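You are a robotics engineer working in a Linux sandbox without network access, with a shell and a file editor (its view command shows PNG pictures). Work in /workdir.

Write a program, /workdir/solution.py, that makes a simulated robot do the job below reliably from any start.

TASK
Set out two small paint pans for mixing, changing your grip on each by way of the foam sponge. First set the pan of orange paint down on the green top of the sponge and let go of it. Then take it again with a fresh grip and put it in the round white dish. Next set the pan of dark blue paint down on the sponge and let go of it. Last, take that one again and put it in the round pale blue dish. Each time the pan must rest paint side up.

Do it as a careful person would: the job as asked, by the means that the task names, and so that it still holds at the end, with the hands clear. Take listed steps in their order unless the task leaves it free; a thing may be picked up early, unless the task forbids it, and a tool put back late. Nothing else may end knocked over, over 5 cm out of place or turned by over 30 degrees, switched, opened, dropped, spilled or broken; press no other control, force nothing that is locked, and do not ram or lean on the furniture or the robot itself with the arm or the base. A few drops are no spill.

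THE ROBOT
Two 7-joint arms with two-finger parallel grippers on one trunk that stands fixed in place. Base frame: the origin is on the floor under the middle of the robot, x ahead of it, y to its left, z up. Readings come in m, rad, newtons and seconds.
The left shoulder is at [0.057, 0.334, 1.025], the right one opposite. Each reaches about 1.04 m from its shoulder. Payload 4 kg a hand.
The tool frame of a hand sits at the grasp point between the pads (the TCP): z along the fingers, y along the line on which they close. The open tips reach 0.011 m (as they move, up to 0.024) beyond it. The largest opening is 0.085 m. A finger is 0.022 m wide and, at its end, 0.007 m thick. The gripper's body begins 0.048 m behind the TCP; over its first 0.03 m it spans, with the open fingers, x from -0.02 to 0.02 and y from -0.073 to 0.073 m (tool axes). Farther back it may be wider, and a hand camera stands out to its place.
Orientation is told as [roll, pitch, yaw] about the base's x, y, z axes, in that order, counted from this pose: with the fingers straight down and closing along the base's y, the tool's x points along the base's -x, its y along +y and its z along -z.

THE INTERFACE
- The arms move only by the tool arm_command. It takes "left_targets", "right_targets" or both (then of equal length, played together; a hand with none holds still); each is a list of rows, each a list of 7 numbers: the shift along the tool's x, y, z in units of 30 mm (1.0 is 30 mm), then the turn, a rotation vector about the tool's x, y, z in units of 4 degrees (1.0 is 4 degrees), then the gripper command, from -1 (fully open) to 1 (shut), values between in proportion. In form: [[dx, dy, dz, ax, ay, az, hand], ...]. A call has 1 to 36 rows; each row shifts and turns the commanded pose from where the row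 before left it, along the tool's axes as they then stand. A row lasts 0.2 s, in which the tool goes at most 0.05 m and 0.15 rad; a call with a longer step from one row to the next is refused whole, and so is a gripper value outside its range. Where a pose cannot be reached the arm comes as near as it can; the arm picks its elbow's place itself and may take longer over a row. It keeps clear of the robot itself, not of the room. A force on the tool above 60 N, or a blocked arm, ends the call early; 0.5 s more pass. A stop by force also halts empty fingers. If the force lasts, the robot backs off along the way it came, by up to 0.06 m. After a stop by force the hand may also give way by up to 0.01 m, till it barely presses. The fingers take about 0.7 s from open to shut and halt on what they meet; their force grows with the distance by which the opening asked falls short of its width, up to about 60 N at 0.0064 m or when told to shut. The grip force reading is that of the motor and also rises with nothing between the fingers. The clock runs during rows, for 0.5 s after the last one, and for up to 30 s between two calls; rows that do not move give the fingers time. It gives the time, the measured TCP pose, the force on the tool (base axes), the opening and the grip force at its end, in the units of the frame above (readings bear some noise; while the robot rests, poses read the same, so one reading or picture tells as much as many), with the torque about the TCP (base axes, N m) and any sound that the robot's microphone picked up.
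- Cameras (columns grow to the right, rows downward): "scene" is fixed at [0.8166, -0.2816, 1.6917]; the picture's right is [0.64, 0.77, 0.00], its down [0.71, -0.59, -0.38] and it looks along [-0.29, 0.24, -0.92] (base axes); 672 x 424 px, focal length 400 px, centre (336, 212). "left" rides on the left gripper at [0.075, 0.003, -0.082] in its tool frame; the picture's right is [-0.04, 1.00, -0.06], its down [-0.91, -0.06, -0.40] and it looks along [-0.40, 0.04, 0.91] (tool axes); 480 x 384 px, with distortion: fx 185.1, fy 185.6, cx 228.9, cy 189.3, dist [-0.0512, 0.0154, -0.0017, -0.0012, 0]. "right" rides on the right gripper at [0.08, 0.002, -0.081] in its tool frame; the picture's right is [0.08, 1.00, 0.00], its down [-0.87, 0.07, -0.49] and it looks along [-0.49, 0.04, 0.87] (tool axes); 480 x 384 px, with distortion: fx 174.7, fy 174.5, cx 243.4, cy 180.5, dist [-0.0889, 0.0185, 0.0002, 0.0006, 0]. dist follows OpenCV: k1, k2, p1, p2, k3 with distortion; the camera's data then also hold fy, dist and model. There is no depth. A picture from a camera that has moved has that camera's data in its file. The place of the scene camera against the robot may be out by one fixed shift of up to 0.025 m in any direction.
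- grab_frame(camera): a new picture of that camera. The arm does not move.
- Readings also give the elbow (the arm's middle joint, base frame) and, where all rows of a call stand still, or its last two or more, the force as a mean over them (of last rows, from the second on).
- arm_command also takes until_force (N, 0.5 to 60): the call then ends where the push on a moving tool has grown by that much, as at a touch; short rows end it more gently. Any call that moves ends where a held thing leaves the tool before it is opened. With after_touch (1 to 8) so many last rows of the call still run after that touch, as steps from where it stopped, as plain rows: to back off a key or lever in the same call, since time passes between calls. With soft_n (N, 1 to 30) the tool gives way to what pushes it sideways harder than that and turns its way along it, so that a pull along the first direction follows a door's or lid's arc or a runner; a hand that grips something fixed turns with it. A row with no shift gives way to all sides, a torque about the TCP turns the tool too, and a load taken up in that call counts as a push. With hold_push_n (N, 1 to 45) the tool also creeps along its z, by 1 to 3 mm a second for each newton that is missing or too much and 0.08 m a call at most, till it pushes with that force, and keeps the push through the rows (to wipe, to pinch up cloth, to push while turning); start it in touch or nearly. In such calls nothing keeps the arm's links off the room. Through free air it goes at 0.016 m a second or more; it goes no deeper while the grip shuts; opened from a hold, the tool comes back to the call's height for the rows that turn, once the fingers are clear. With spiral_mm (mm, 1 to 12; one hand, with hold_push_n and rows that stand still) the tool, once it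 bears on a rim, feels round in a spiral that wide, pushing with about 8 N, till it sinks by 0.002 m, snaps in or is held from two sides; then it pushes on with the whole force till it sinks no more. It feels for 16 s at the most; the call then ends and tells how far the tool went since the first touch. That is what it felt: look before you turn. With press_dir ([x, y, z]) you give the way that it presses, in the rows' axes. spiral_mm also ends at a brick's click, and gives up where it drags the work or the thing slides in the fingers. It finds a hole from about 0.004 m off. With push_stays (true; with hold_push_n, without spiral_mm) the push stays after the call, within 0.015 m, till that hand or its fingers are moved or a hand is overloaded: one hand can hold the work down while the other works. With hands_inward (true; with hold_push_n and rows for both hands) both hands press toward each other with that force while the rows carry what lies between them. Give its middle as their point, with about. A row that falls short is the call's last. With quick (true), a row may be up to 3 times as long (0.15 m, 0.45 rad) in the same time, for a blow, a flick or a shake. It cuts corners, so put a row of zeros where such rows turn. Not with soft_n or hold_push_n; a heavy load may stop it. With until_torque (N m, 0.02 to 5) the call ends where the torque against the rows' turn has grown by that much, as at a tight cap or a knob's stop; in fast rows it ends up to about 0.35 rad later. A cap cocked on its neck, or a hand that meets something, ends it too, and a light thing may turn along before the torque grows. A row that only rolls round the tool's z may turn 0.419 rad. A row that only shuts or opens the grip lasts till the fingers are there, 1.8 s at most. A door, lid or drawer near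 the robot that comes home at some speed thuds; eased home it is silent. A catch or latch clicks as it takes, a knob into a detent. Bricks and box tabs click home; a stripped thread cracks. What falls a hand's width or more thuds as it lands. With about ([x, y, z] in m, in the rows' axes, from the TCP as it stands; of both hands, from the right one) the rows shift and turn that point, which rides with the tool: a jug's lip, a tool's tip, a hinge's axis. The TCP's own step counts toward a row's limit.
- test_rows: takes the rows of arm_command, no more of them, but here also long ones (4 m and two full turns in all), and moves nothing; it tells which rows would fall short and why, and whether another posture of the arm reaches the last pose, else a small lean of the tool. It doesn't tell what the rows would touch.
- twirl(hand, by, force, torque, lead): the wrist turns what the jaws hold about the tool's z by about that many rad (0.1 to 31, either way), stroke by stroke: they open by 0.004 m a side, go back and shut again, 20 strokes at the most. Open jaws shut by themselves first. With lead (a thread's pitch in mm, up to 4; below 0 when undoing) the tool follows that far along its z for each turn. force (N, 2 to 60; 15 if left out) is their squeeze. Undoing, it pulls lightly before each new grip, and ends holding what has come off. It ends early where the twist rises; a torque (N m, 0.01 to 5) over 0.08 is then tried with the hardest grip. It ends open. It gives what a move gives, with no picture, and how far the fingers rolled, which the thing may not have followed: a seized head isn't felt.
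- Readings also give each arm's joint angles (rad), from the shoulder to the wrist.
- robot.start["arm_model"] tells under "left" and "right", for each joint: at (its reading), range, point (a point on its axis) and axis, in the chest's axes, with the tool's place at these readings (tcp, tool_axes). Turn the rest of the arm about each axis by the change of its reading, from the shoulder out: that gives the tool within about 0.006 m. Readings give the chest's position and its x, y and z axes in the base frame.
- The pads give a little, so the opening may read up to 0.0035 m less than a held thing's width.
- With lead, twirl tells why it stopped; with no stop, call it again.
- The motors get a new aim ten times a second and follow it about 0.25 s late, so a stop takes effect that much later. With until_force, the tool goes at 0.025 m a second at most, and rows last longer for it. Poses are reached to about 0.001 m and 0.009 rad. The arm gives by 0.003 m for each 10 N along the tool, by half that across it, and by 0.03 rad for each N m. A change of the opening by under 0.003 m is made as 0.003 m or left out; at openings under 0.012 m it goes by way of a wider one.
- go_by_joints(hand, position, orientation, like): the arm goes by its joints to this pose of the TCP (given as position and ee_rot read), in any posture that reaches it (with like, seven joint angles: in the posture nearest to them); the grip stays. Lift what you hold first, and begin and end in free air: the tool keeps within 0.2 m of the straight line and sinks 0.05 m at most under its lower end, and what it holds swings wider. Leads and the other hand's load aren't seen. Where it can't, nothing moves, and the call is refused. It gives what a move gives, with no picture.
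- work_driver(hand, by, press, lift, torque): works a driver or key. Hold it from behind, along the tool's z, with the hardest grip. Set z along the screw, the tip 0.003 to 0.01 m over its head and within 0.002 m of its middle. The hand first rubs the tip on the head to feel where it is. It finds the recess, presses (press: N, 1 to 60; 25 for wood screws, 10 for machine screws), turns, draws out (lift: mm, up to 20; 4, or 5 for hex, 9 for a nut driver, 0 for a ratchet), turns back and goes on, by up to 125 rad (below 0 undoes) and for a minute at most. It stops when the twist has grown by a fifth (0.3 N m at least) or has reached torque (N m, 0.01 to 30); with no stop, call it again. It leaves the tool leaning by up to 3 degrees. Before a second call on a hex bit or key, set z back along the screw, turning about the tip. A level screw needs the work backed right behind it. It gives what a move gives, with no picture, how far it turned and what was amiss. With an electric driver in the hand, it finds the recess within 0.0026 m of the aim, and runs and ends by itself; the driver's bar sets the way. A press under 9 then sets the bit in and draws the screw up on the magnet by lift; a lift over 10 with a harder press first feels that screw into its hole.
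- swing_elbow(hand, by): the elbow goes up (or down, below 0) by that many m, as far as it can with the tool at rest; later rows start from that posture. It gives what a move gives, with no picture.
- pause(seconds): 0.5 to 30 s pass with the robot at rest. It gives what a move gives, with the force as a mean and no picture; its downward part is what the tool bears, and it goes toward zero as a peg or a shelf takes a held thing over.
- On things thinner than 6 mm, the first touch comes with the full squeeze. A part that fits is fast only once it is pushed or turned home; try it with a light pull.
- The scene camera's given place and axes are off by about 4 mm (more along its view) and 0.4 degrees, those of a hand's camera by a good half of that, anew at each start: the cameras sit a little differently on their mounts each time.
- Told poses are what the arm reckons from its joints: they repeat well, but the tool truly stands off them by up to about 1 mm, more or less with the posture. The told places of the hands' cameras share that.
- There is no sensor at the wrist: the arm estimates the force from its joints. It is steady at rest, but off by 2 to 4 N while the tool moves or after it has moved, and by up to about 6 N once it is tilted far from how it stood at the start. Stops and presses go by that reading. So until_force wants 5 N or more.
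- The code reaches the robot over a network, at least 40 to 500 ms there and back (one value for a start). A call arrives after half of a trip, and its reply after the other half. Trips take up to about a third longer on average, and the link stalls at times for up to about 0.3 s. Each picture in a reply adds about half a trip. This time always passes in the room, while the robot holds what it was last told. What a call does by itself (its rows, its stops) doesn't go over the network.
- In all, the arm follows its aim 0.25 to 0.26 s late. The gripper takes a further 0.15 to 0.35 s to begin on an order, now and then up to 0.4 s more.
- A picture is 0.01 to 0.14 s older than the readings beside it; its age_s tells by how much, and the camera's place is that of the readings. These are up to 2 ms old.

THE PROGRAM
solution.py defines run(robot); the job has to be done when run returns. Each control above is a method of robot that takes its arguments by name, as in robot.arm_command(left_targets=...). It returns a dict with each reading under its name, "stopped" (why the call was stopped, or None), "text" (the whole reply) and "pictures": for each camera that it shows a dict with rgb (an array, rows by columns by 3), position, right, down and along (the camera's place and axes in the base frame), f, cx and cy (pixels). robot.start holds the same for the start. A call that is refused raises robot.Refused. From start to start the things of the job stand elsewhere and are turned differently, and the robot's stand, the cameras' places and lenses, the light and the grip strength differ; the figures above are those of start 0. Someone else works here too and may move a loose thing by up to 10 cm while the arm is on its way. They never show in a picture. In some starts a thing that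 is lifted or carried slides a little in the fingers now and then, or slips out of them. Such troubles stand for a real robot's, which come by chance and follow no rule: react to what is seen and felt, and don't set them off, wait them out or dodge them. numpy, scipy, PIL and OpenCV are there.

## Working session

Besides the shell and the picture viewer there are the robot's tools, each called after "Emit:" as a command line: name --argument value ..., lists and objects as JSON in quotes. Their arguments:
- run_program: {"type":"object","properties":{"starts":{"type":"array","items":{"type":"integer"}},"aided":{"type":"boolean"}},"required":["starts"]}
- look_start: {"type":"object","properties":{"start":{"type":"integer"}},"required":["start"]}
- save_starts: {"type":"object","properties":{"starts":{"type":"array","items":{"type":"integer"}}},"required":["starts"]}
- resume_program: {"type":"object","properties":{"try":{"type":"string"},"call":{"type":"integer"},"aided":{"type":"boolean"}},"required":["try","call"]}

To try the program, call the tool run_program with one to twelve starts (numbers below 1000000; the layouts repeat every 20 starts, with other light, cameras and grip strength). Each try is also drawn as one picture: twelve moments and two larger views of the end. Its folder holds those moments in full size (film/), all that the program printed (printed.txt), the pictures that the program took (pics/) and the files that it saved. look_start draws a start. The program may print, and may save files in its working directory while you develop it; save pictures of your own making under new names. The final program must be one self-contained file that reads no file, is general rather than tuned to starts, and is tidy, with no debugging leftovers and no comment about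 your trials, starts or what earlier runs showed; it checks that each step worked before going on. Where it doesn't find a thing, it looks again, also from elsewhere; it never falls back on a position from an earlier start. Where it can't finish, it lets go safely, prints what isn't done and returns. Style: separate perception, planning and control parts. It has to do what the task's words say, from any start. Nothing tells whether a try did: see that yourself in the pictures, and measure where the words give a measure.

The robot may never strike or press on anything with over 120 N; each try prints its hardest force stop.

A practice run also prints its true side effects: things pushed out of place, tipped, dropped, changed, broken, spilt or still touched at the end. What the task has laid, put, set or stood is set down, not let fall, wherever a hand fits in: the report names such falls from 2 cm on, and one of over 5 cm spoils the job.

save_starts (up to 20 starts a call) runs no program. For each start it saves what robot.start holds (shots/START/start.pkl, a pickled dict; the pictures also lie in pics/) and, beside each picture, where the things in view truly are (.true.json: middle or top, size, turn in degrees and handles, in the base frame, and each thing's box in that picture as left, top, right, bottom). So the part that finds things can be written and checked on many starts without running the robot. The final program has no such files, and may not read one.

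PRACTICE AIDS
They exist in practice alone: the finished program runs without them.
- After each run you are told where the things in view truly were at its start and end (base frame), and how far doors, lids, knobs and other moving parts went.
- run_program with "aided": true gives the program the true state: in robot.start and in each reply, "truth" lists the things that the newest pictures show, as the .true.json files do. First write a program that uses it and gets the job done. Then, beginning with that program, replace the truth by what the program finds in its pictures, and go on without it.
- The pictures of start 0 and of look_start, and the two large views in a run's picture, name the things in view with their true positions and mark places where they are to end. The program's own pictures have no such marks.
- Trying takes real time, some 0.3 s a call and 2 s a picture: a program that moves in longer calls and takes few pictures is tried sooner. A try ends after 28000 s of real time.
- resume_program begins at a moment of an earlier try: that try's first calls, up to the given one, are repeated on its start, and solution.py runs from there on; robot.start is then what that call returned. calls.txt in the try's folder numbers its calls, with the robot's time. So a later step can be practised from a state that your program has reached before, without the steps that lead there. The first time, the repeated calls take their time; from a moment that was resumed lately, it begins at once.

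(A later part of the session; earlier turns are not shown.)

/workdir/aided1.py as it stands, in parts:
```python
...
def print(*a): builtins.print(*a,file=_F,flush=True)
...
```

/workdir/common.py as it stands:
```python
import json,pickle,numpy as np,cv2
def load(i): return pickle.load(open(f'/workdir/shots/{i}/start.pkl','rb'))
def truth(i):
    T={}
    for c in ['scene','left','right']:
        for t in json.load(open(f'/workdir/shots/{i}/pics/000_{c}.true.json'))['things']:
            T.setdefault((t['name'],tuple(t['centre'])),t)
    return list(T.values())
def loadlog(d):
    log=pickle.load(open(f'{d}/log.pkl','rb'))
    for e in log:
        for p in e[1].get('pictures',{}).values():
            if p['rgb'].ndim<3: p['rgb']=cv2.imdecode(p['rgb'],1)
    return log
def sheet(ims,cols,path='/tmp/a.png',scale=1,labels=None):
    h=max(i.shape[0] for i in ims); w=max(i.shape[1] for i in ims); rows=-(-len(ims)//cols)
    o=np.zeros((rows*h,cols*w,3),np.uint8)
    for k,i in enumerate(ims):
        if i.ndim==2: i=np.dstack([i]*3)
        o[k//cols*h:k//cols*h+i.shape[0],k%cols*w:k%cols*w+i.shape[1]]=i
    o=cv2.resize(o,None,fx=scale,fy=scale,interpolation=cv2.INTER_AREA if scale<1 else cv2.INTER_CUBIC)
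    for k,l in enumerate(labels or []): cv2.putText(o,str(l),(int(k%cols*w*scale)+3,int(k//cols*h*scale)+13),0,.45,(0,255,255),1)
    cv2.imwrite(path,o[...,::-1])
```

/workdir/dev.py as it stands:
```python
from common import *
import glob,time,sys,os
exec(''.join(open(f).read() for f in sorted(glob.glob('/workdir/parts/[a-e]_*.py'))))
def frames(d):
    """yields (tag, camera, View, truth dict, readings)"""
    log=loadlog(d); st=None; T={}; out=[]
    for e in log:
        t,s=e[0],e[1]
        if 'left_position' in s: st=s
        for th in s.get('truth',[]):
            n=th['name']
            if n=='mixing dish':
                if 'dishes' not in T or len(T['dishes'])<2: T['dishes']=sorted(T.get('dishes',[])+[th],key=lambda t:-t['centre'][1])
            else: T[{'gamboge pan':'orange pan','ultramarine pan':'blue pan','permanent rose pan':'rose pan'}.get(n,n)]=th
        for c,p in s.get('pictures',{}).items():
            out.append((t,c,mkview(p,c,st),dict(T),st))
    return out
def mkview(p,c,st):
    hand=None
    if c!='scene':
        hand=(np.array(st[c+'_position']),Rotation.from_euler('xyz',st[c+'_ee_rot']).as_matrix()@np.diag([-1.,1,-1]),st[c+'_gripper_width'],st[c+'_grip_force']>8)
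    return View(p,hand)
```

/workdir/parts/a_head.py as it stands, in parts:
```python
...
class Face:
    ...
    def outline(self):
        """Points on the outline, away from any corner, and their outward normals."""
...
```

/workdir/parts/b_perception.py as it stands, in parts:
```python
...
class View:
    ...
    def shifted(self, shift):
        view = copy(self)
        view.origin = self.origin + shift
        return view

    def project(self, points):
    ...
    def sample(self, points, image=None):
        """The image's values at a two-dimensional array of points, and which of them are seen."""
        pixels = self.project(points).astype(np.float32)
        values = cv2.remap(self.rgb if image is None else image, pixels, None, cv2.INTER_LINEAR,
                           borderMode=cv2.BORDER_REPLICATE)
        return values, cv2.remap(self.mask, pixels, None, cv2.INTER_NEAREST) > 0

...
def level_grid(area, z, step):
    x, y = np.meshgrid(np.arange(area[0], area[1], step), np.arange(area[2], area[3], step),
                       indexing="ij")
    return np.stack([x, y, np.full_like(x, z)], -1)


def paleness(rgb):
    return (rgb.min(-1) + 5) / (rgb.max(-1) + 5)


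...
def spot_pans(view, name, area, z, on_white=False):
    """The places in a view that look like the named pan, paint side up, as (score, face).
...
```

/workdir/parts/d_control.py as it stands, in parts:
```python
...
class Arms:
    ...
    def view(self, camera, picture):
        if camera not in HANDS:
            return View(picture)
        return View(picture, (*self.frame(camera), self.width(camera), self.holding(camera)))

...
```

```bash
cd /workdir && cut -c1-260 runs/009_start27/out.txt | head -90
```

```text
1 survey left t 5.9 n 26 [0.6165, 0.2601, 1.003] [ 0.    0.26 -3.14] F [-1.8, 0.0, 0.7] w 0.0852 gf 0.0   [('gamb', [0.629, 0.195, 0.711], 154.0, 0), ('ultr', [0.696, 0.368, 0.711], 65.0, 0)]
1 survey right t 5.9 n 26 [0.6174, -0.2595, 1.0034] [0.   0.26 3.14] F [1.3, 0.0, -1.1] w 0.0852 gf 0.1   [('gamb', [0.629, 0.195, 0.711], 154.0, 0), ('ultr', [0.696, 0.368, 0.711], 65.0, 0)]
2 pic survey left table 0.6966
3 pic survey right table 0.6966
4 pic survey scene table 0.6966
SURVEY 0.7023329951755457 (np.float64(0.5980000000000002), np.float64(-0.10599999999999987)) [ 0.006  0.009 -0.03 ] {'rose pan': [0.7682, 0.2439, 0.7116, 0.0414, 0.026, 0.0155], 'orange pan': [0.6301, 0.1972, 0.7116, 1.1138, 0.0254, 0.0156], 'white dish': [0.6
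PLAN ('orange pan', 'sponge') left endwise [-26.  30.   8.] 0.022
5 travel<_ftravel<park<take<bring right t 11.3 n 8 [0.4969, -0.4413, 1.0079] [-0.    0.26  3.14] F [3.4, -2.4, -1.9] w 0.0852 gf 0.0   [('gamb', [0.629, 0.195, 0.711], 154.0, 0), ('ultr', [0.696, 0.368, 0.711], 65.0, 0)]
6 travel<_ftravel<take<bring left t 13.3 n 7 [0.6165, 0.2047, 0.8286] [-0.    0.14  2.69] F [0.0, 0.0, 0.9] w 0.0472 gf 0.1   [('gamb', [0.629, 0.195, 0.711], 154.0, 0), ('ultr', [0.696, 0.368, 0.711], 65.0, 0)]
7 pic aim<take<bring left table 0.7023
     track orange pan [0.6304, 0.1972, 0.7116, 1.1226, 0.0272, 0.0169]
8 take<bring left t 15.0 n 4 [0.6291, 0.1979, 0.7577] [0.   0.14 2.7 ] F [-1.3, 0.5, 0.1] w 0.0472 gf 0.0   [('gamb', [0.6, 0.27, 0.711], 154.0, 0), ('ultr', [0.696, 0.368, 0.711], 65.0, 0)]
9 pic aim<take<bring left table 0.7023
     track orange pan False
10 draw_back<let_go<bring left t 16.5 n 4 [0.6203, 0.2022, 0.8276] [0.   0.14 2.7 ] F [-1.0, 0.0, 0.8] w 0.0472 gf 0.1   [('gamb', [0.6, 0.27, 0.711], 154.0, 0), ('ultr', [0.696, 0.368, 0.711], 65.0, 0)]
11 pic spot<find<bring left table 0.7023
     track sponge [0.6985, 0.1908, 0.7324, 1.6759, 0.0867, 0.0589]
     track white dish [0.6548, 0.0263, 0.7253, 0.0, 0.0852, 0.0845]
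     track blue dish False
     track orange pan False
12 pic spot<find<bring scene table 0.7023
     track blue dish [0.6911, -0.136, 0.7253, 0.0, 0.0856, 0.0845]
     track orange pan False
13 pic spot<find<bring right table 0.7023
     track orange pan False
14 survey<find<bring left t 19.1 n 7 [0.6177, 0.26, 1.0086] [-0.    0.26  3.14] F [-0.5, 0.5, -0.4] w 0.0852 gf 0.1   [('gamb', [0.6, 0.27, 0.711], 154.0, 0), ('ultr', [0.696, 0.368, 0.711], 65.0, 0)]
14 survey<find<bring right t 19.1 n 7 [0.6175, -0.2597, 1.0077] [ 0.    0.26 -3.14] F [2.0, -0.7, -2.9] w 0.0852 gf 0.1   [('gamb', [0.6, 0.27, 0.711], 154.0, 0), ('ultr', [0.696, 0.368, 0.711], 65.0, 0)]
15 pic survey<find<bring left table 0.7023
16 pic survey<find<bring right table 0.7023
17 pic survey<find<bring scene table 0.7023
SURVEY 0.7023329951755457 (np.float64(0.5980000000000002), np.float64(-0.10599999999999987)) [ 0.006  0.009 -0.03 ] {'rose pan': [0.7682, 0.2439, 0.7116, 0.0398, 0.026, 0.0156], 'orange pan': [0.6013, 0.2723, 0.7116, 1.1189, 0.0253, 0.0152], 'white dish': [0.6
PLAN ('orange pan', 'sponge') left sides [64. 45.  8.] 0.022
18 travel<_ftravel<park<take<bring right t 23.3 n 8 [0.4964, -0.4403, 1.0083] [ 0.    0.26 -3.14] F [3.2, 0.3, -2.8] w 0.0852 gf 0.0   [('gamb', [0.6, 0.27, 0.711], 154.0, 0), ('ultr', [0.696, 0.368, 0.711], 65.0, 0)]
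19 travel<_ftravel<take<bring left t 26.1 n 11 [0.5945, 0.2574, 0.8294] [-0.01  0.14 -2.02] F [-0.3, -0.2, 1.4] w 0.0368 gf 0.0   [('gamb', [0.6, 0.27, 0.711], 154.0, 0), ('ultr', [0.696, 0.368, 0.711], 65.0, 0)]
20 pic aim<take<bring left table 0.7023
     track orange pan False
21 pic spot<find<bring left table 0.7023
     track sponge [0.6941, 0.1904, 0.7331, 1.6728, 0.0876, 0.0587]
     track white dish False
     track blue dish False
     track orange pan False
22 pic spot<find<bring scene table 0.7023
     track white dish [0.6542, 0.0261, 0.7253, 0.0, 0.0856, 0.0845]
     track blue dish [0.6911, -0.136, 0.7253, 0.0, 0.0855, 0.0845]
     track orange pan False
23 pic spot<find<bring right table 0.7023
     track orange pan False
24 survey<find<bring left t 29.2 n 9 [0.6162, 0.2612, 1.0089] [0.   0.26 3.14] F [-0.9, -0.6, 0.6] w 0.0848 gf 0.1   [('gamb', [0.6, 0.27, 0.711], 154.0, 0), ('ultr', [0.696, 0.368, 0.711], 65.0, 0)]
24 survey<find<bring right t 29.2 n 9 [0.6172, -0.2604, 1.0087] [-0.    0.26 -3.14] F [1.9, 0.1, -1.4] w 0.0852 gf 0.1   [('gamb', [0.6, 0.27, 0.711], 154.0, 0), ('ultr', [0.696, 0.368, 0.711], 65.0, 0)]
25 pic survey<find<bring left table 0.7023
26 pic survey<find<bring right table 0.7023
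27 pic survey<find<bring scene table 0.7023
SURVEY 0.7023329951755457 (np.float64(0.5980000000000002), np.float64(-0.10599999999999987)) [ 0.006  0.009 -0.03 ] {'rose pan': [0.7681, 0.2439, 0.7116, 0.0439, 0.0259, 0.0157], 'orange pan': [0.6013, 0.2723, 0.7116, 1.1162, 0.0252, 0.0152], 'white dish': [0.
PLAN ('orange pan', 'sponge') left sides [64. 45.  0.] 0.022
28 travel<_ftravel<park<take<bring right t 33.2 n 8 [0.4966, -0.4396, 1.0084] [-0.    0.26 -3.14] F [2.2, 0.2, -2.1] w 0.0852 gf 0.0   [('gamb', [0.6, 0.27, 0.711], 154.0, 0), ('ultr', [0.696, 0.368, 0.711], 65.0, 0)]
29 travel<_ftravel<take<bring left t 36.0 n 11 [0.6016, 0.2732, 0.8281] [-0.    0.   -2.03] F [-1.7, 0.0, -0.1] w 0.0372 gf 0.1   [('gamb', [0.6, 0.27, 0.711], 154.0, 0), ('ultr', [0.696, 0.368, 0.711], 65.0, 0)]
30 pic aim<take<bring left table 0.7023
     track orange pan False
31 pic spot<find<bring left table 0.7023
     track sponge [0.694, 0.1903, 0.7329, 1.6762, 0.0868, 0.0588]
     track white dish False
     track blue dish False
     track orange pan [0.5975, 0.2716, 0.7116, 1.1104, 0.027, 0.0167]
32 pic spot<find<bring scene table 0.7023
     track white dish [0.6543, 0.0261, 0.7253, 0.0, 0.0855, 0.0845]
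     track blue dish [0.6911, -0.136, 0.7253, 0.0, 0.0855, 0.0845]
PLAN ('orange pan', 'sponge') left sides [64. 45.  0.] 0.022
33 travel<_ftravel<take<bring left t 37.6 n 1 [0.5972, 0.2716, 0.8279] [ 0.   -0.   -2.03] F [-1.5, 0.0, -0.4] w 0.0372 gf 0.0   [('gamb', [0.6, 0.27, 0.711], 154.0, 0), ('ultr', [0.696, 0.368, 0.711], 65.0, 0)]
34 pic aim<take<bring left table 0.7023
     track orange pan [0.5974, 0.2715, 0.7116, 1.1074, 0.0268, 0.017]
35 take<bring left t 39.2 n 4 [0.5977, 0.2709, 0.755] [ 0.    0.   -2.03] F [-0.7, -0.2, 0.9] w 0.0372 gf 0.1   [('gamb', [0.6, 0.27, 0.711], 154.0, 0), ('ultr', [0.696, 0.368, 0.711], 65.0, 0)]
36 pic aim<take<bring left table 0.7023
     track orange pan [0.5972, 0.2713, 0.7116, 1.1106, 0.0283, 0.0174]
37 take<bring left t 40.6 n 1 [0.5971, 0.2719, 0.75] [ 0.    0.   -2.04] F [-0.4, 0.4, 0.9] w 0.04 gf 0.0   [('gamb', [0.6, 0.27, 0.711], 154.0, 0), ('ultr', [0.696, 0.368, 0.711], 65.0, 0)]
38 take<bring left t 45.2 n 34 [0.5966, 0.2717, 0.7292] [ 0.    0.   -2.03] F [-1.6, -0.8, 1.4] w 0.04 gf 0.1 stopped in row 20 (left hand): the force on the tool changed by as muc  [('gamb', [0.6, 0.27, 0.711], 154.0, 0), ('ultr', [0.696, 0.368, 0.711], 65.0,
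39 take<bring left t 46.6 n 18 [0.597, 0.2716, 0.7292] [ 0.    0.   -2.03] F [-1.1, -0.9, 1.2] w 0.04 gf 0.1 stopped in row 4 (left hand): the force on the tool changed by as much  [('gamb', [0.6, 0.27, 0.711], 154.0, 0), ('ultr', [0.696, 0.368, 0.711], 65.0, 
40 take<bring left t 47.4 n 1 [0.5969, 0.2717, 0.7335] [ 0.    0.   -2.03] F [-1.4, 1.2, -0.2] w 0.04 gf 0.0   [('gamb', [0.6, 0.27, 0.711], 154.0, 0), ('ultr', [0.696, 0.368, 0.711], 65.0, 0)]
41 pic aim<take<bring left table 0.7068
     track orange pan [0.5987, 0.2739, 0.7161, 1.1082, 0.0274, 0.0172]
42 take<bring left t 48.3 n 1 [0.5983, 0.2734, 0.7322] [-0.   -0.01 -2.03] F [-1.6, -0.3, 0.2] w 0.04 gf 0.0   [('gamb', [0.6, 0.27, 0.711], 154.0, 0), ('ultr', [0.696, 0.368, 0.711], 65.0, 0)]
43 take<bring left t 50.2 n 1 [0.5985, 0.2734, 0.7321] [-0.   -0.01 -2.03] F [-1.8, 0.2, 0.1] w 0.0176 gf 19.5   [('gamb', [0.598, 0.271, 0.711], 154.0, 0), ('ultr', [0.696, 0.368, 0.711], 65.0, 0)]
44 carry_to<carry<_fcarry<bring left t 51.6 n 4 [0.5986, 0.2732, 0.7723] [-0.   -0.01 -2.03] F [-0.5, 0.5, 0.6] w 0.0176 gf 19.2   [('gamb', [0.598, 0.271, 0.751], 154.0, 0), ('ultr', [0.696, 0.368, 0.711], 65.0, 0)]
45 _ftravel<carry_to<carry<_fcarry<bring left t 53.8 n 7 [0.6657, 0.1748, 0.772] [-0.    0.   -2.32] F [-0.9, 0.4, -0.1] w 0.0176 gf 19.5   [('gamb', [0.664, 0.173, 0.751], 137.0, 0), ('ultr', [0.696, 0.368, 0.711], 65.0, 0)]
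46 _ftravel<carry_to<carry<_fcarry<bring left t 55.0 n 1 [0.6657, 0.175, 0.7719] [-0.    0.   -2.32] F [-1.0, 0.4, -0.1] w 0.026 gf 0.0   [('gamb', [0.48, 0.196, 0.183], -173.0, 67), ('ultr', [0.696, 0.368, 0.711], 65.0, 0)]
47 draw_back<let_go<bring left t 56.1 n 3 [0.6655, 0.1751, 0.831] [ 0.    0.   -2.32] F [-1.1, 0.5, 0.2] w 0.026 gf 0.1   [('gamb', [0.19, 0.057, 0.007], -56.0, 180), ('ultr', [0.696, 0.368, 0.711], 65.0, 0)]
48 pic spot<find<bring left table 0.7068
     track sponge [0.6958, 0.1919, 0.7374, 1.6833, 0.0842, 0.0572]
     track white dish False
     track blue dish False
     track orange pan False
```

```bash
cd /workdir && cat > t9.py <<'E'
from dev import *
ims=[];lab=[]
for r,name in [('009_start22','blue pan'),('009_start23','blue pan'),('009_start24','orange pan'),('009_start28','orange pan')]:
    n=0
    for tag,c,v,T,st in frames('runs/'+r):
        t=T.get(name)
        if not t or t['tilt']<20: continue
        p=v.project(np.array(t['centre'])); d=np.linalg.norm(v.origin-t['centre']); s=int(0.05*v.focal[0]/d)
        H,W=v.rgb.shape[:2]
        if not(0<p[0]<W and 0<p[1]<H) or s<20: continue
        im=cv2.getRectSubPix(v.rgb.astype(np.uint8),(2*s,2*s),tuple(map(float,p)))
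        ims.append(cv2.resize(im,(240,240),interpolation=cv2.INTER_CUBIC)); lab.append(f'{r[-2:]} {c} {t["tilt"]} d{d:.2f}'); n+=1
        if n==6: break
    while n<6: ims.append(np.zeros((240,240,3),np.uint8)); lab.append(''); n+=1
sheet(ims,6,labels=lab)
E
python3 t9.py; python3 -c "
import pickle;s=pickle.load(open('shots/0/start.pkl','rb'));print(s['arm_model']['left'])"; cat kin.py
```

```text
{'at': [-0.68749, 0.7292, -1.24948, 1.54339, 0.70005, 1.38143, 2.52095], 'range': [[-3.05433, 3.05433], [-2.19911, 2.19911], [-3.05433, 3.05433], [0.03491, 2.53073], [-3.05433, 3.05433], [-2.04204, 2.04204], [-3.05433, 3.05433]], 'point': [[0.06, 0.33, -0.1284], [0.0566, 0.3342, 0.0], [0.1609, 0.428, 0.1569], [0.267, 0.5126, 0.3178], [0.4311, 0.3889, 0.2822], [0.5155, 0.3282, 0.2621], [0.5153, 0.3283, 0.0947]], 'axis': [[0.0, 0.0, -1.0], [-0.6347, 0.7728, 0.0], [0.5149, 0.4229, 0.7457], [0.3464, 0.693, -0.6322], [0.798, -0.572, -0.1899], [0.5827, 0.8127, 0.0004], [-0.0011, 0.0013, -1.0]], 'slides': [False, False, False, False, False, False, False], 'tcp': [0.5151, 0.3285, -0.0474], 'tool_axes': [[-1.0, 0.0013, 0.0011], [0.0013, 1.0, 0.0013], [-0.0011, 0.0013, -1.0]]}
from common import *
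from scipy.spatial.transform import Rotation as Rot
R0=np.diag([-1.,1,-1])
class Arm:
    def __init__(s,m,chest):
        s.at=np.array(m['at']); s.pt=np.array(m['point'])+chest; s.ax=np.array(m['axis']); s.ax/=np.linalg.norm(s.ax,axis=1)[:,None]
        s.tcp=np.array(m['tcp'])+chest; s.R=np.array(m['tool_axes']).T; s.rng=np.array(m['range'])
    def fk(s,q):
        R=np.eye(3);t=np.zeros(3);A=[];P=[]
        Rs=Rot.from_rotvec(s.ax*(q-s.at)[:,None]).as_matrix()
        for i in range(7):
            A.append(R@s.ax[i]);P.append(R@s.pt[i]+t)
            t=t+R@(s.pt[i]-Rs[i]@s.pt[i]);R=R@Rs[i]
        p=R@s.tcp+t;A=np.array(A);P=np.array(P)
        return p,R@s.R,np.vstack([np.cross(A,p-P).T,A.T])
    def track(s,q,p1,R1,n=20):
        p0,Ra,_=s.fk(q); rv=Rot.from_matrix(R1@Ra.T).as_rotvec()
        for k in range(1,n+1):
            for it in range(2):
                p,R,J=s.fk(q)
                e=np.r_[p0+(p1-p0)*k/n-p,Rot.from_matrix(Rot.from_rotvec(rv*k/n).as_matrix()@Ra@R.T).as_rotvec()]
                q=q+J.T@np.linalg.solve(J@J.T+1e-4*np.eye(6),e)
        return q
if __name__=='__main__':
  for f in ['003_start0','004_start19']:
    log=[x for x in pickle.load(open(f'runs/{f}/log.pkl','rb')) if not x[0].startswith('pic')]
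    st=log[0][1]
    for (t0,a),(t,b) in list(zip(log,log[1:]))[:21]:
        h=t.split()[1]; arm=Arm(st['arm_model'][h],np.array(st['chest position']))
        q0=np.array(a[h+'_joint angles']); q1=np.array(b[h+'_joint angles'])
        if abs(q1-q0).max()<.15: continue
        q=arm.track(q0,np.array(b[h+'_position']),Rot.from_euler('xyz',b[h+'_ee_rot']).as_matrix()@R0)
        print(t,np.round(q1-q0,2),'err',np.round(q-q1,2),'fk',np.round(arm.fk(q1)[0]-b[h+'_position'],4))
```

View /tmp/a.png

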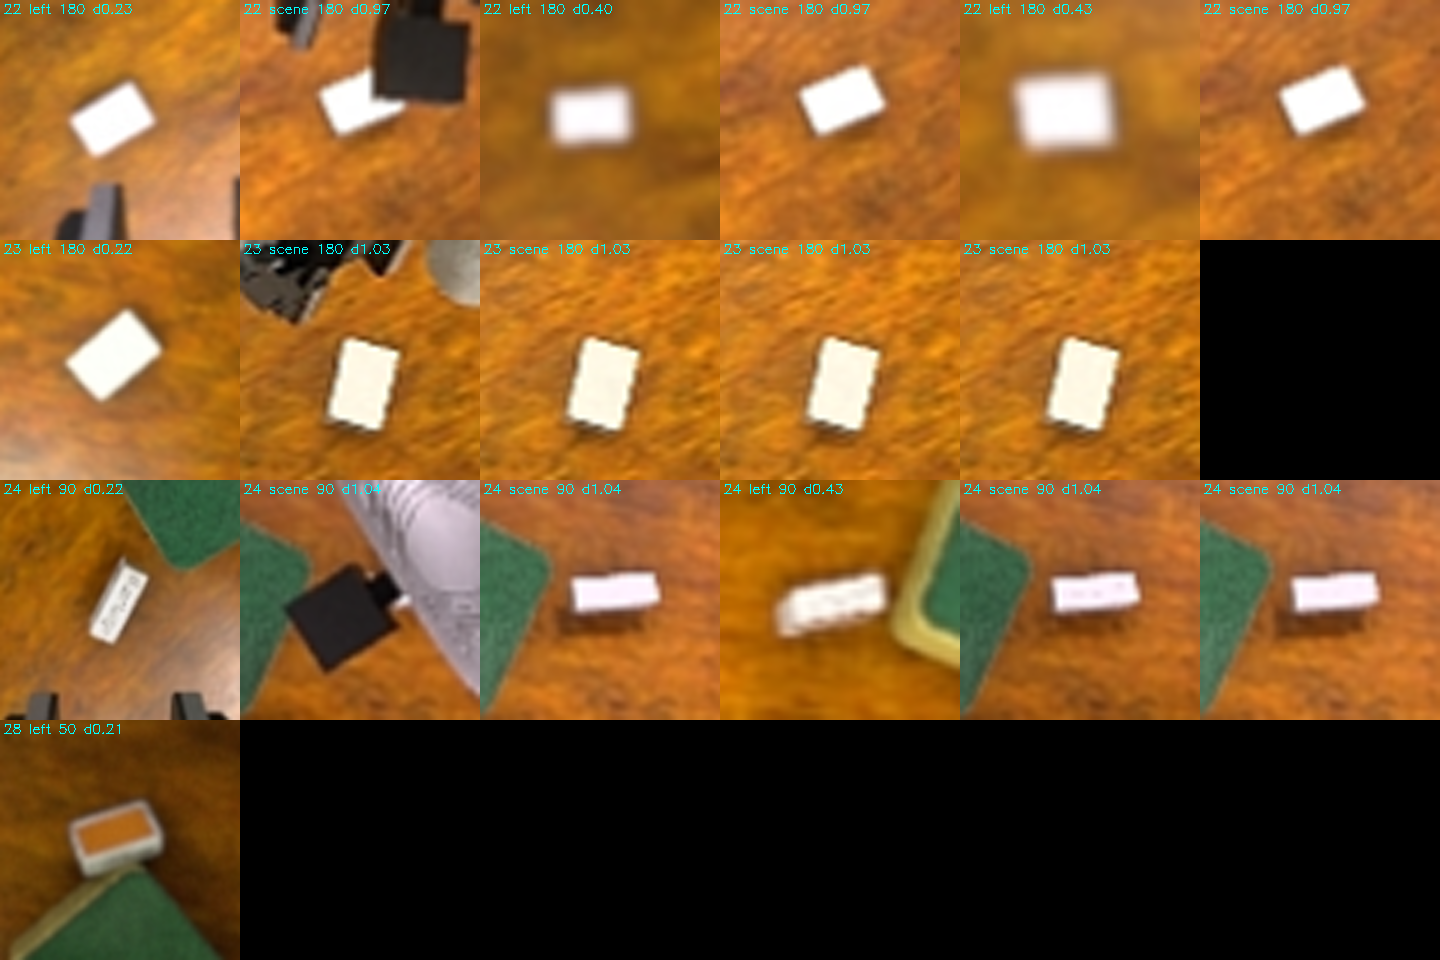

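```bash
cd /workdir && cat > t9.py <<'E'
from dev import *
ims=[];lab=[]
for tag,c,v,T,st in frames('runs/009_start27'):
    if not tag.startswith('pic') or c=='right': continue
    t=T['orange pan']
    if abs(t['centre'][1]-.27)>.01: continue
    p=v.project(np.array(t['centre'])); d=np.linalg.norm(v.origin-t['centre']); s=int(0.07*v.focal[0]/d)
    rgb=v.rgb.astype(np.uint8).copy(); e=cv2.morphologyEx(v.mask,cv2.MORPH_GRADIENT,np.ones((2,2),np.uint8))>0; rgb[e]=(0,255,0)
    im=cv2.getRectSubPix(rgb,(2*s,2*s),tuple(map(float,p)))
    f=spot_pans(v.shifted(np.array([.006,.009,-.03])*(c=='scene')),'orange pan',(.55,.65,.22,.32),.7116)
    ims.append(cv2.resize(im,(280,280),interpolation=cv2.INTER_CUBIC)); lab.append(f'{tag[4:10]} {c} {[round(s,2) for s,_ in f]}')
sheet(ims[:15],5,labels=lab)
E
python3 t9.py
```

```text
(no output)
```

View /tmp/a.png

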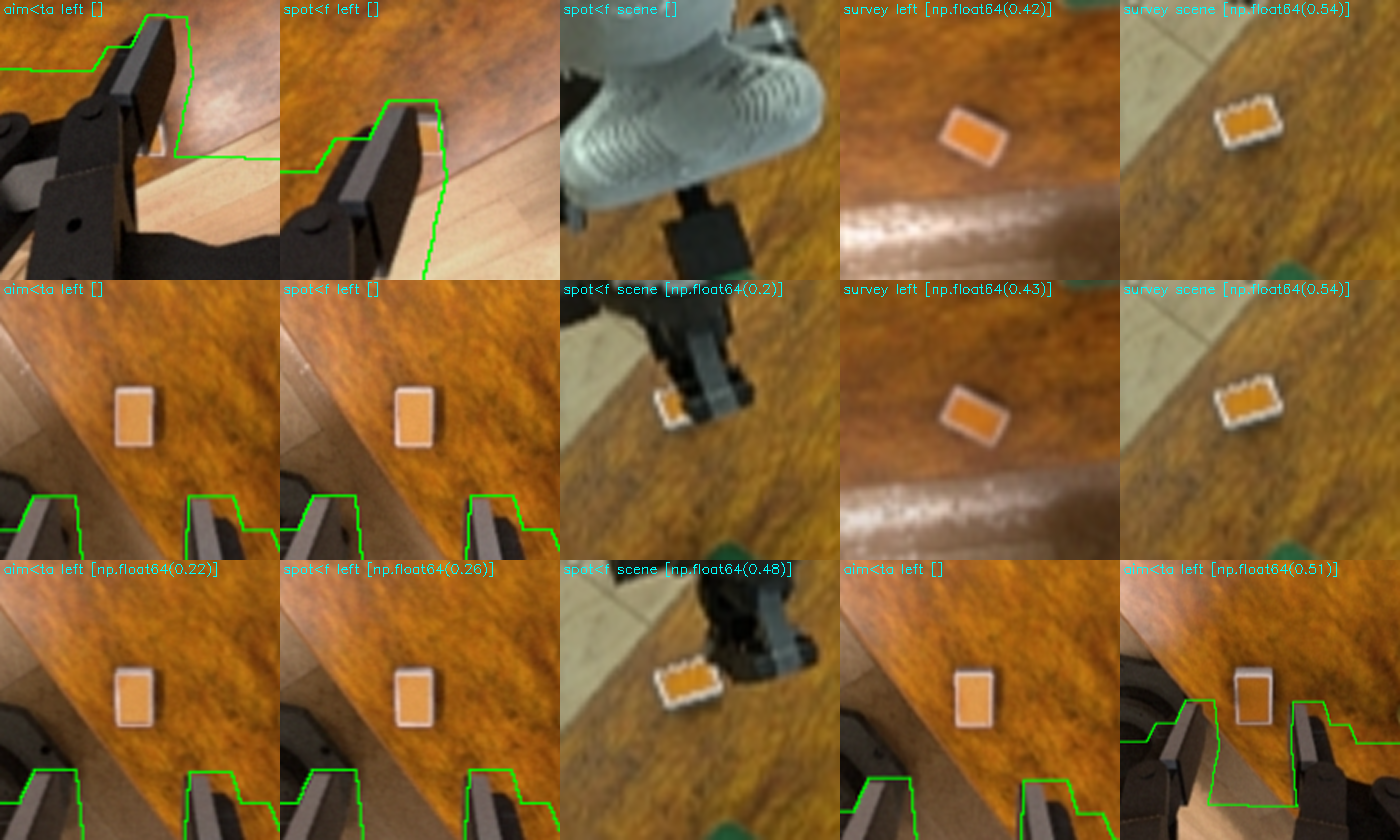

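```bash
cd /workdir && cat > t9.py <<'E'
from dev import *
import dev
om,oh,of=dev.match_pan,dev.has_rim,dev.fit_face
def m(*a):
    r=om(*a); print('  match',round(r[0],3)); return r
def h(view,pan,ch):
    r=oh(view,pan,ch); points,_=pan.outline(); paint = np.median(view.sample((points + 2 * points.mean(0))[None] / 3)[0][0], 0); print('  rim',r,paint,paleness(paint)); return r
def f(*a):
    r=of(*a); print('  fit',np.round([r[0].length,r[0].width,r[1],r[2]],4)); return r
dev.match_pan,dev.has_rim,dev.fit_face=m,h,f
for tag,c,v,T,st in frames('runs/009_start27'):
    if not tag.startswith('pic aim'): continue
    t=T['orange pan']
    if abs(t['centre'][1]-.27)>.01: continue
    print(tag,t['size']); spot_pans(v,'orange pan',(.57,.63,.24,.30),.7116)
E
python3 t9.py; cat t3.py t5.py
```

```text
pic aim<take<bring left [0.018, 0.028, 0.009]
  match 0.179
pic aim<take<bring left [0.018, 0.028, 0.009]
  match 0.135
  match 0.222
  fit [0.0235 0.0179 0.6562 1.    ]
  match 0.126
  match 0.028
  match -0.0
pic aim<take<bring left [0.018, 0.028, 0.009]
  match 0.171
  match 0.253
  fit [0.0211 0.0146 0.4375 1.    ]
  match 0.127
  match 0.038
  match 0.111
  match 0.018
pic aim<take<bring left [0.018, 0.028, 0.009]
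  match 0.148
  match 0.243
  fit [0.0296 0.018  0.6875 1.    ]
  match 0.038
  match 0.11
  match 0.117
  match 0.026
  match 0.098
pic aim<take<bring left [0.018, 0.028, 0.009]
  match 0.571
  fit [0.0258 0.0149 1.     1.    ]
  rim True [154.20703  87.9668   16.84961] 0.13724023
  match 0.15
  match 0.086
  match 0.103
pic aim<take<bring left [0.018, 0.028, 0.009]
  match 0.564
  fit [0.0259 0.0153 1.     1.    ]
  rim True [131.87695   74.36914   14.589844] 0.14312011
  match 0.193
  match -0.0
  match 0.16
  match 0.096
from dev import *
from collections import defaultdict
R=defaultdict(list)
for d in sorted(glob.glob('runs/00[56]*')):
    F=frames(d); zt=F[0][3]['orange pan']['foot_top_z'][0]; sp=None
    for tag,c,v,T,st in F[6:]:
        k=tag.split()[1]
        if c=='scene' or k in('end',): continue
        p=np.array(st[c+'_position'])
        if sp is None:
            V=[F[3][2],F[4][2]]; sp=fit_face(V,greenness,find_sponge(V,zt+.04),('x','y','z','yaw','length','width'),.008,SPONGE_GREEN_LAYER)[0]
        if k in('high','hover','low','placed','slipped'):
            n=min(['orange pan','blue pan'],key=lambda n:np.linalg.norm(p[:2]-T[n]['centre'][:2])); t=T[n]; x,y,_=t['centre']
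            f=agree(spot_pans(v,n,(x-.13,x+.13,y-.13,y+.13),t['foot_top_z'][1],zt+.002<t['foot_top_z'][0]<zt+.01),.01)
            if not f: print('MISS',d,tag,n); continue
            s,g=f[0]; R[k+' '+n].append([s,f[1][0] if len(f)>1 else 0,1e3*(g.x-x),1e3*(g.y-y),wrap(np.degrees(g.yaw)-t['yaw']-90,180),1e3*(g.length-t['size'][1]),1e3*(g.width-t['size'][0])])
        if k in('over','placed'):
            t=min([T['sponge']]+T['dishes'],key=lambda t:np.linalg.norm(p[:2]-t['centre'][:2])); x,y,_=t['centre']
            if t['name']=='sponge':
                g,oe,se=fit_face([v],greenness,replace(sp,z=t['top_z']),('x','y','yaw'),.012,SPONGE_GREEN_LAYER)
                g2=fit_face([v],greenness,g,('x','y','yaw','length','width'),.004,SPONGE_GREEN_LAYER)[0]
                R[k+' sponge'].append([oe,se,1e3*(g.x-x),1e3*(g.y-y),1e3*(g2.length-g.length),1e3*(g2.width-g.width),(t['top_z']-zt)/g2.length])
            else:
                f=agree(spot_dishes(v,(x-.15,x+.15,y-.15,y+.15),t['foot_top_z'][1]),.02); f=[q for q in f if np.hypot(q[1].x-x,q[1].y-y)<.03]
                if not f: print('MISS dish',d,tag); continue
                s,g=f[0]; R[k+' dish'].append([s,1e3*(g.x-x),1e3*(g.y-y),1e3*(g.length-t['size'][0])])
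np.set_printoptions(precision=2,suppress=True,linewidth=200)
for k,v in sorted(R.items()): print(k,len(v),np.min(v,0),np.median(v,0),np.max(v,0))
from dev import *
from multiprocessing import Pool
cv2.setNumThreads(1)
def one(d):
    out=[]
    F=frames(d); zt=F[0][3]['orange pan']['foot_top_z'][0]
    for i,(tag,c,v,T,st) in enumerate(F):
        k=tag.split()[1] if ' ' in tag else tag
        if k in('held','over') : continue
        for n in ['orange pan','blue pan']:
            t=T[n]; x,y,_=t['centre']
            if t['foot_top_z'][0]>zt+.002: continue
            fs=spot_pans(v,n,WORK_AREA,zt+.009,False); hit=False
            for s,f in fs:
                ok=np.hypot(f.x-x,f.y-y)<(.04 if c=='scene' else .02); hit|=ok
                out.append((ok,s,n,d[-7:],k,c,f,v.sample(level_grid(f.area(.04),f.z,.0006))[0][:133,:133].astype(np.uint8),v.pixel_size(f)))
    return out
if __name__=='__main__':
    R=sum(Pool(2).map(one,sorted(glob.glob('runs/00[56]*'))),[])
    pickle.dump([r[:6]+r[7:] for r in R],open('/tmp/R.pkl','wb'))
    bad=sorted([r for r in R if not r[0]],key=lambda r:-r[1]); good=sorted([r for r in R if r[0]],key=lambda r:r[1])
    print(len(bad),len(good))
    L=bad[:48]+good[:36]
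    sheet([r[7] for r in L],12,'/tmp/a.png',1,['%s%.2f %s %.1f'%('+' if r[0] else '-',r[1],r[2][0],r[8]*1e3) for r in L])
```

```bash
cd /workdir && cat > t9.py <<'E'
from dev import *
from collections import Counter
C=Counter(); S={}
for i in range(20):
    for t in truth(i): C[t['name']]+=1; S[t['name']]=t['size']
print({k:(v,S[k]) for k,v in C.items()})
ims=[]
for r in ['009_start22','009_start23','009_start24','009_start26','009_start27','009_start28']:
    F=frames('runs/'+r); tag,c,v,T,st=[f for f in F if f[1]=='scene'][1]
    g=level_grid((.5,.95,-.45,.55),T['orange pan']['foot_top_z'][0],.0014)
    ims.append(v.sample(g)[0][::-1,::-1].astype(np.uint8))
sheet(ims,2)
E
python3 t9.py
```

```text
Traceback (most recent call last):
  File "/workdir/t9.py", line 5, in <module>
    for t in truth(i): C[t['name']]+=1; S[t['name']]=t['size']
                                                     ~^^^^^^^^
KeyError: 'size'
```

View /tmp/a.png

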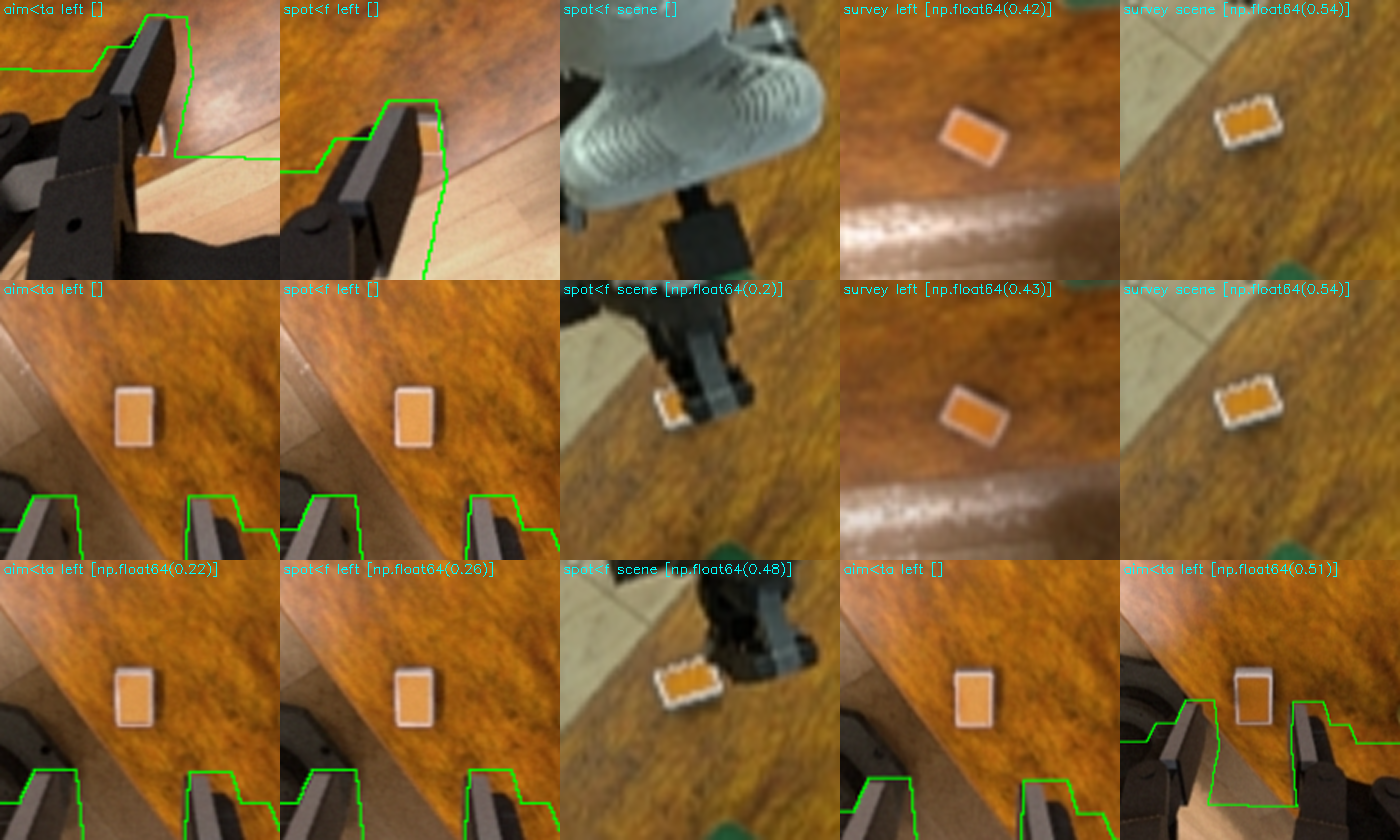

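```bash
cd /workdir && sed -i "s/t\['size'\]/t.get('size')/" t9.py && python3 t9.py
```

```text
{'gamboge pan': (20, [0.018, 0.029, 0.009]), 'sponge': (20, None), 'mixing dish': (40, [0.087, 0.085, 0.023]), 'ultramarine pan': (20, [0.018, 0.029, 0.009]), 'permanent rose pan': (19, [0.018, 0.029, 0.009]), 'brush pot': (7, [0.073, 0.073, 0.103]), 'brush drawer': (10, None), 'test paper': (4, None), 'measuring jug': (7, [0.164, 0.113, 0.139]), 'paint drawer': (12, None), 'kitchen roll': (5, [0.107, 0.107, 0.212]), 'mixing palette': (1, [0.215, 0.129, 0.014]), 'small paintbrush': (4, [0.173, 0.008, 0.008]), 'black paintbrush': (3, [0.178, 0.008, 0.008]), 'colour wheel sheet': (1, None), 'round paintbrush': (1, [0.157, 0.008, 0.008]), 'paint tin lid': (2, None), 'paint tin': (1, [0.145, 0.06, 0.015])}
```

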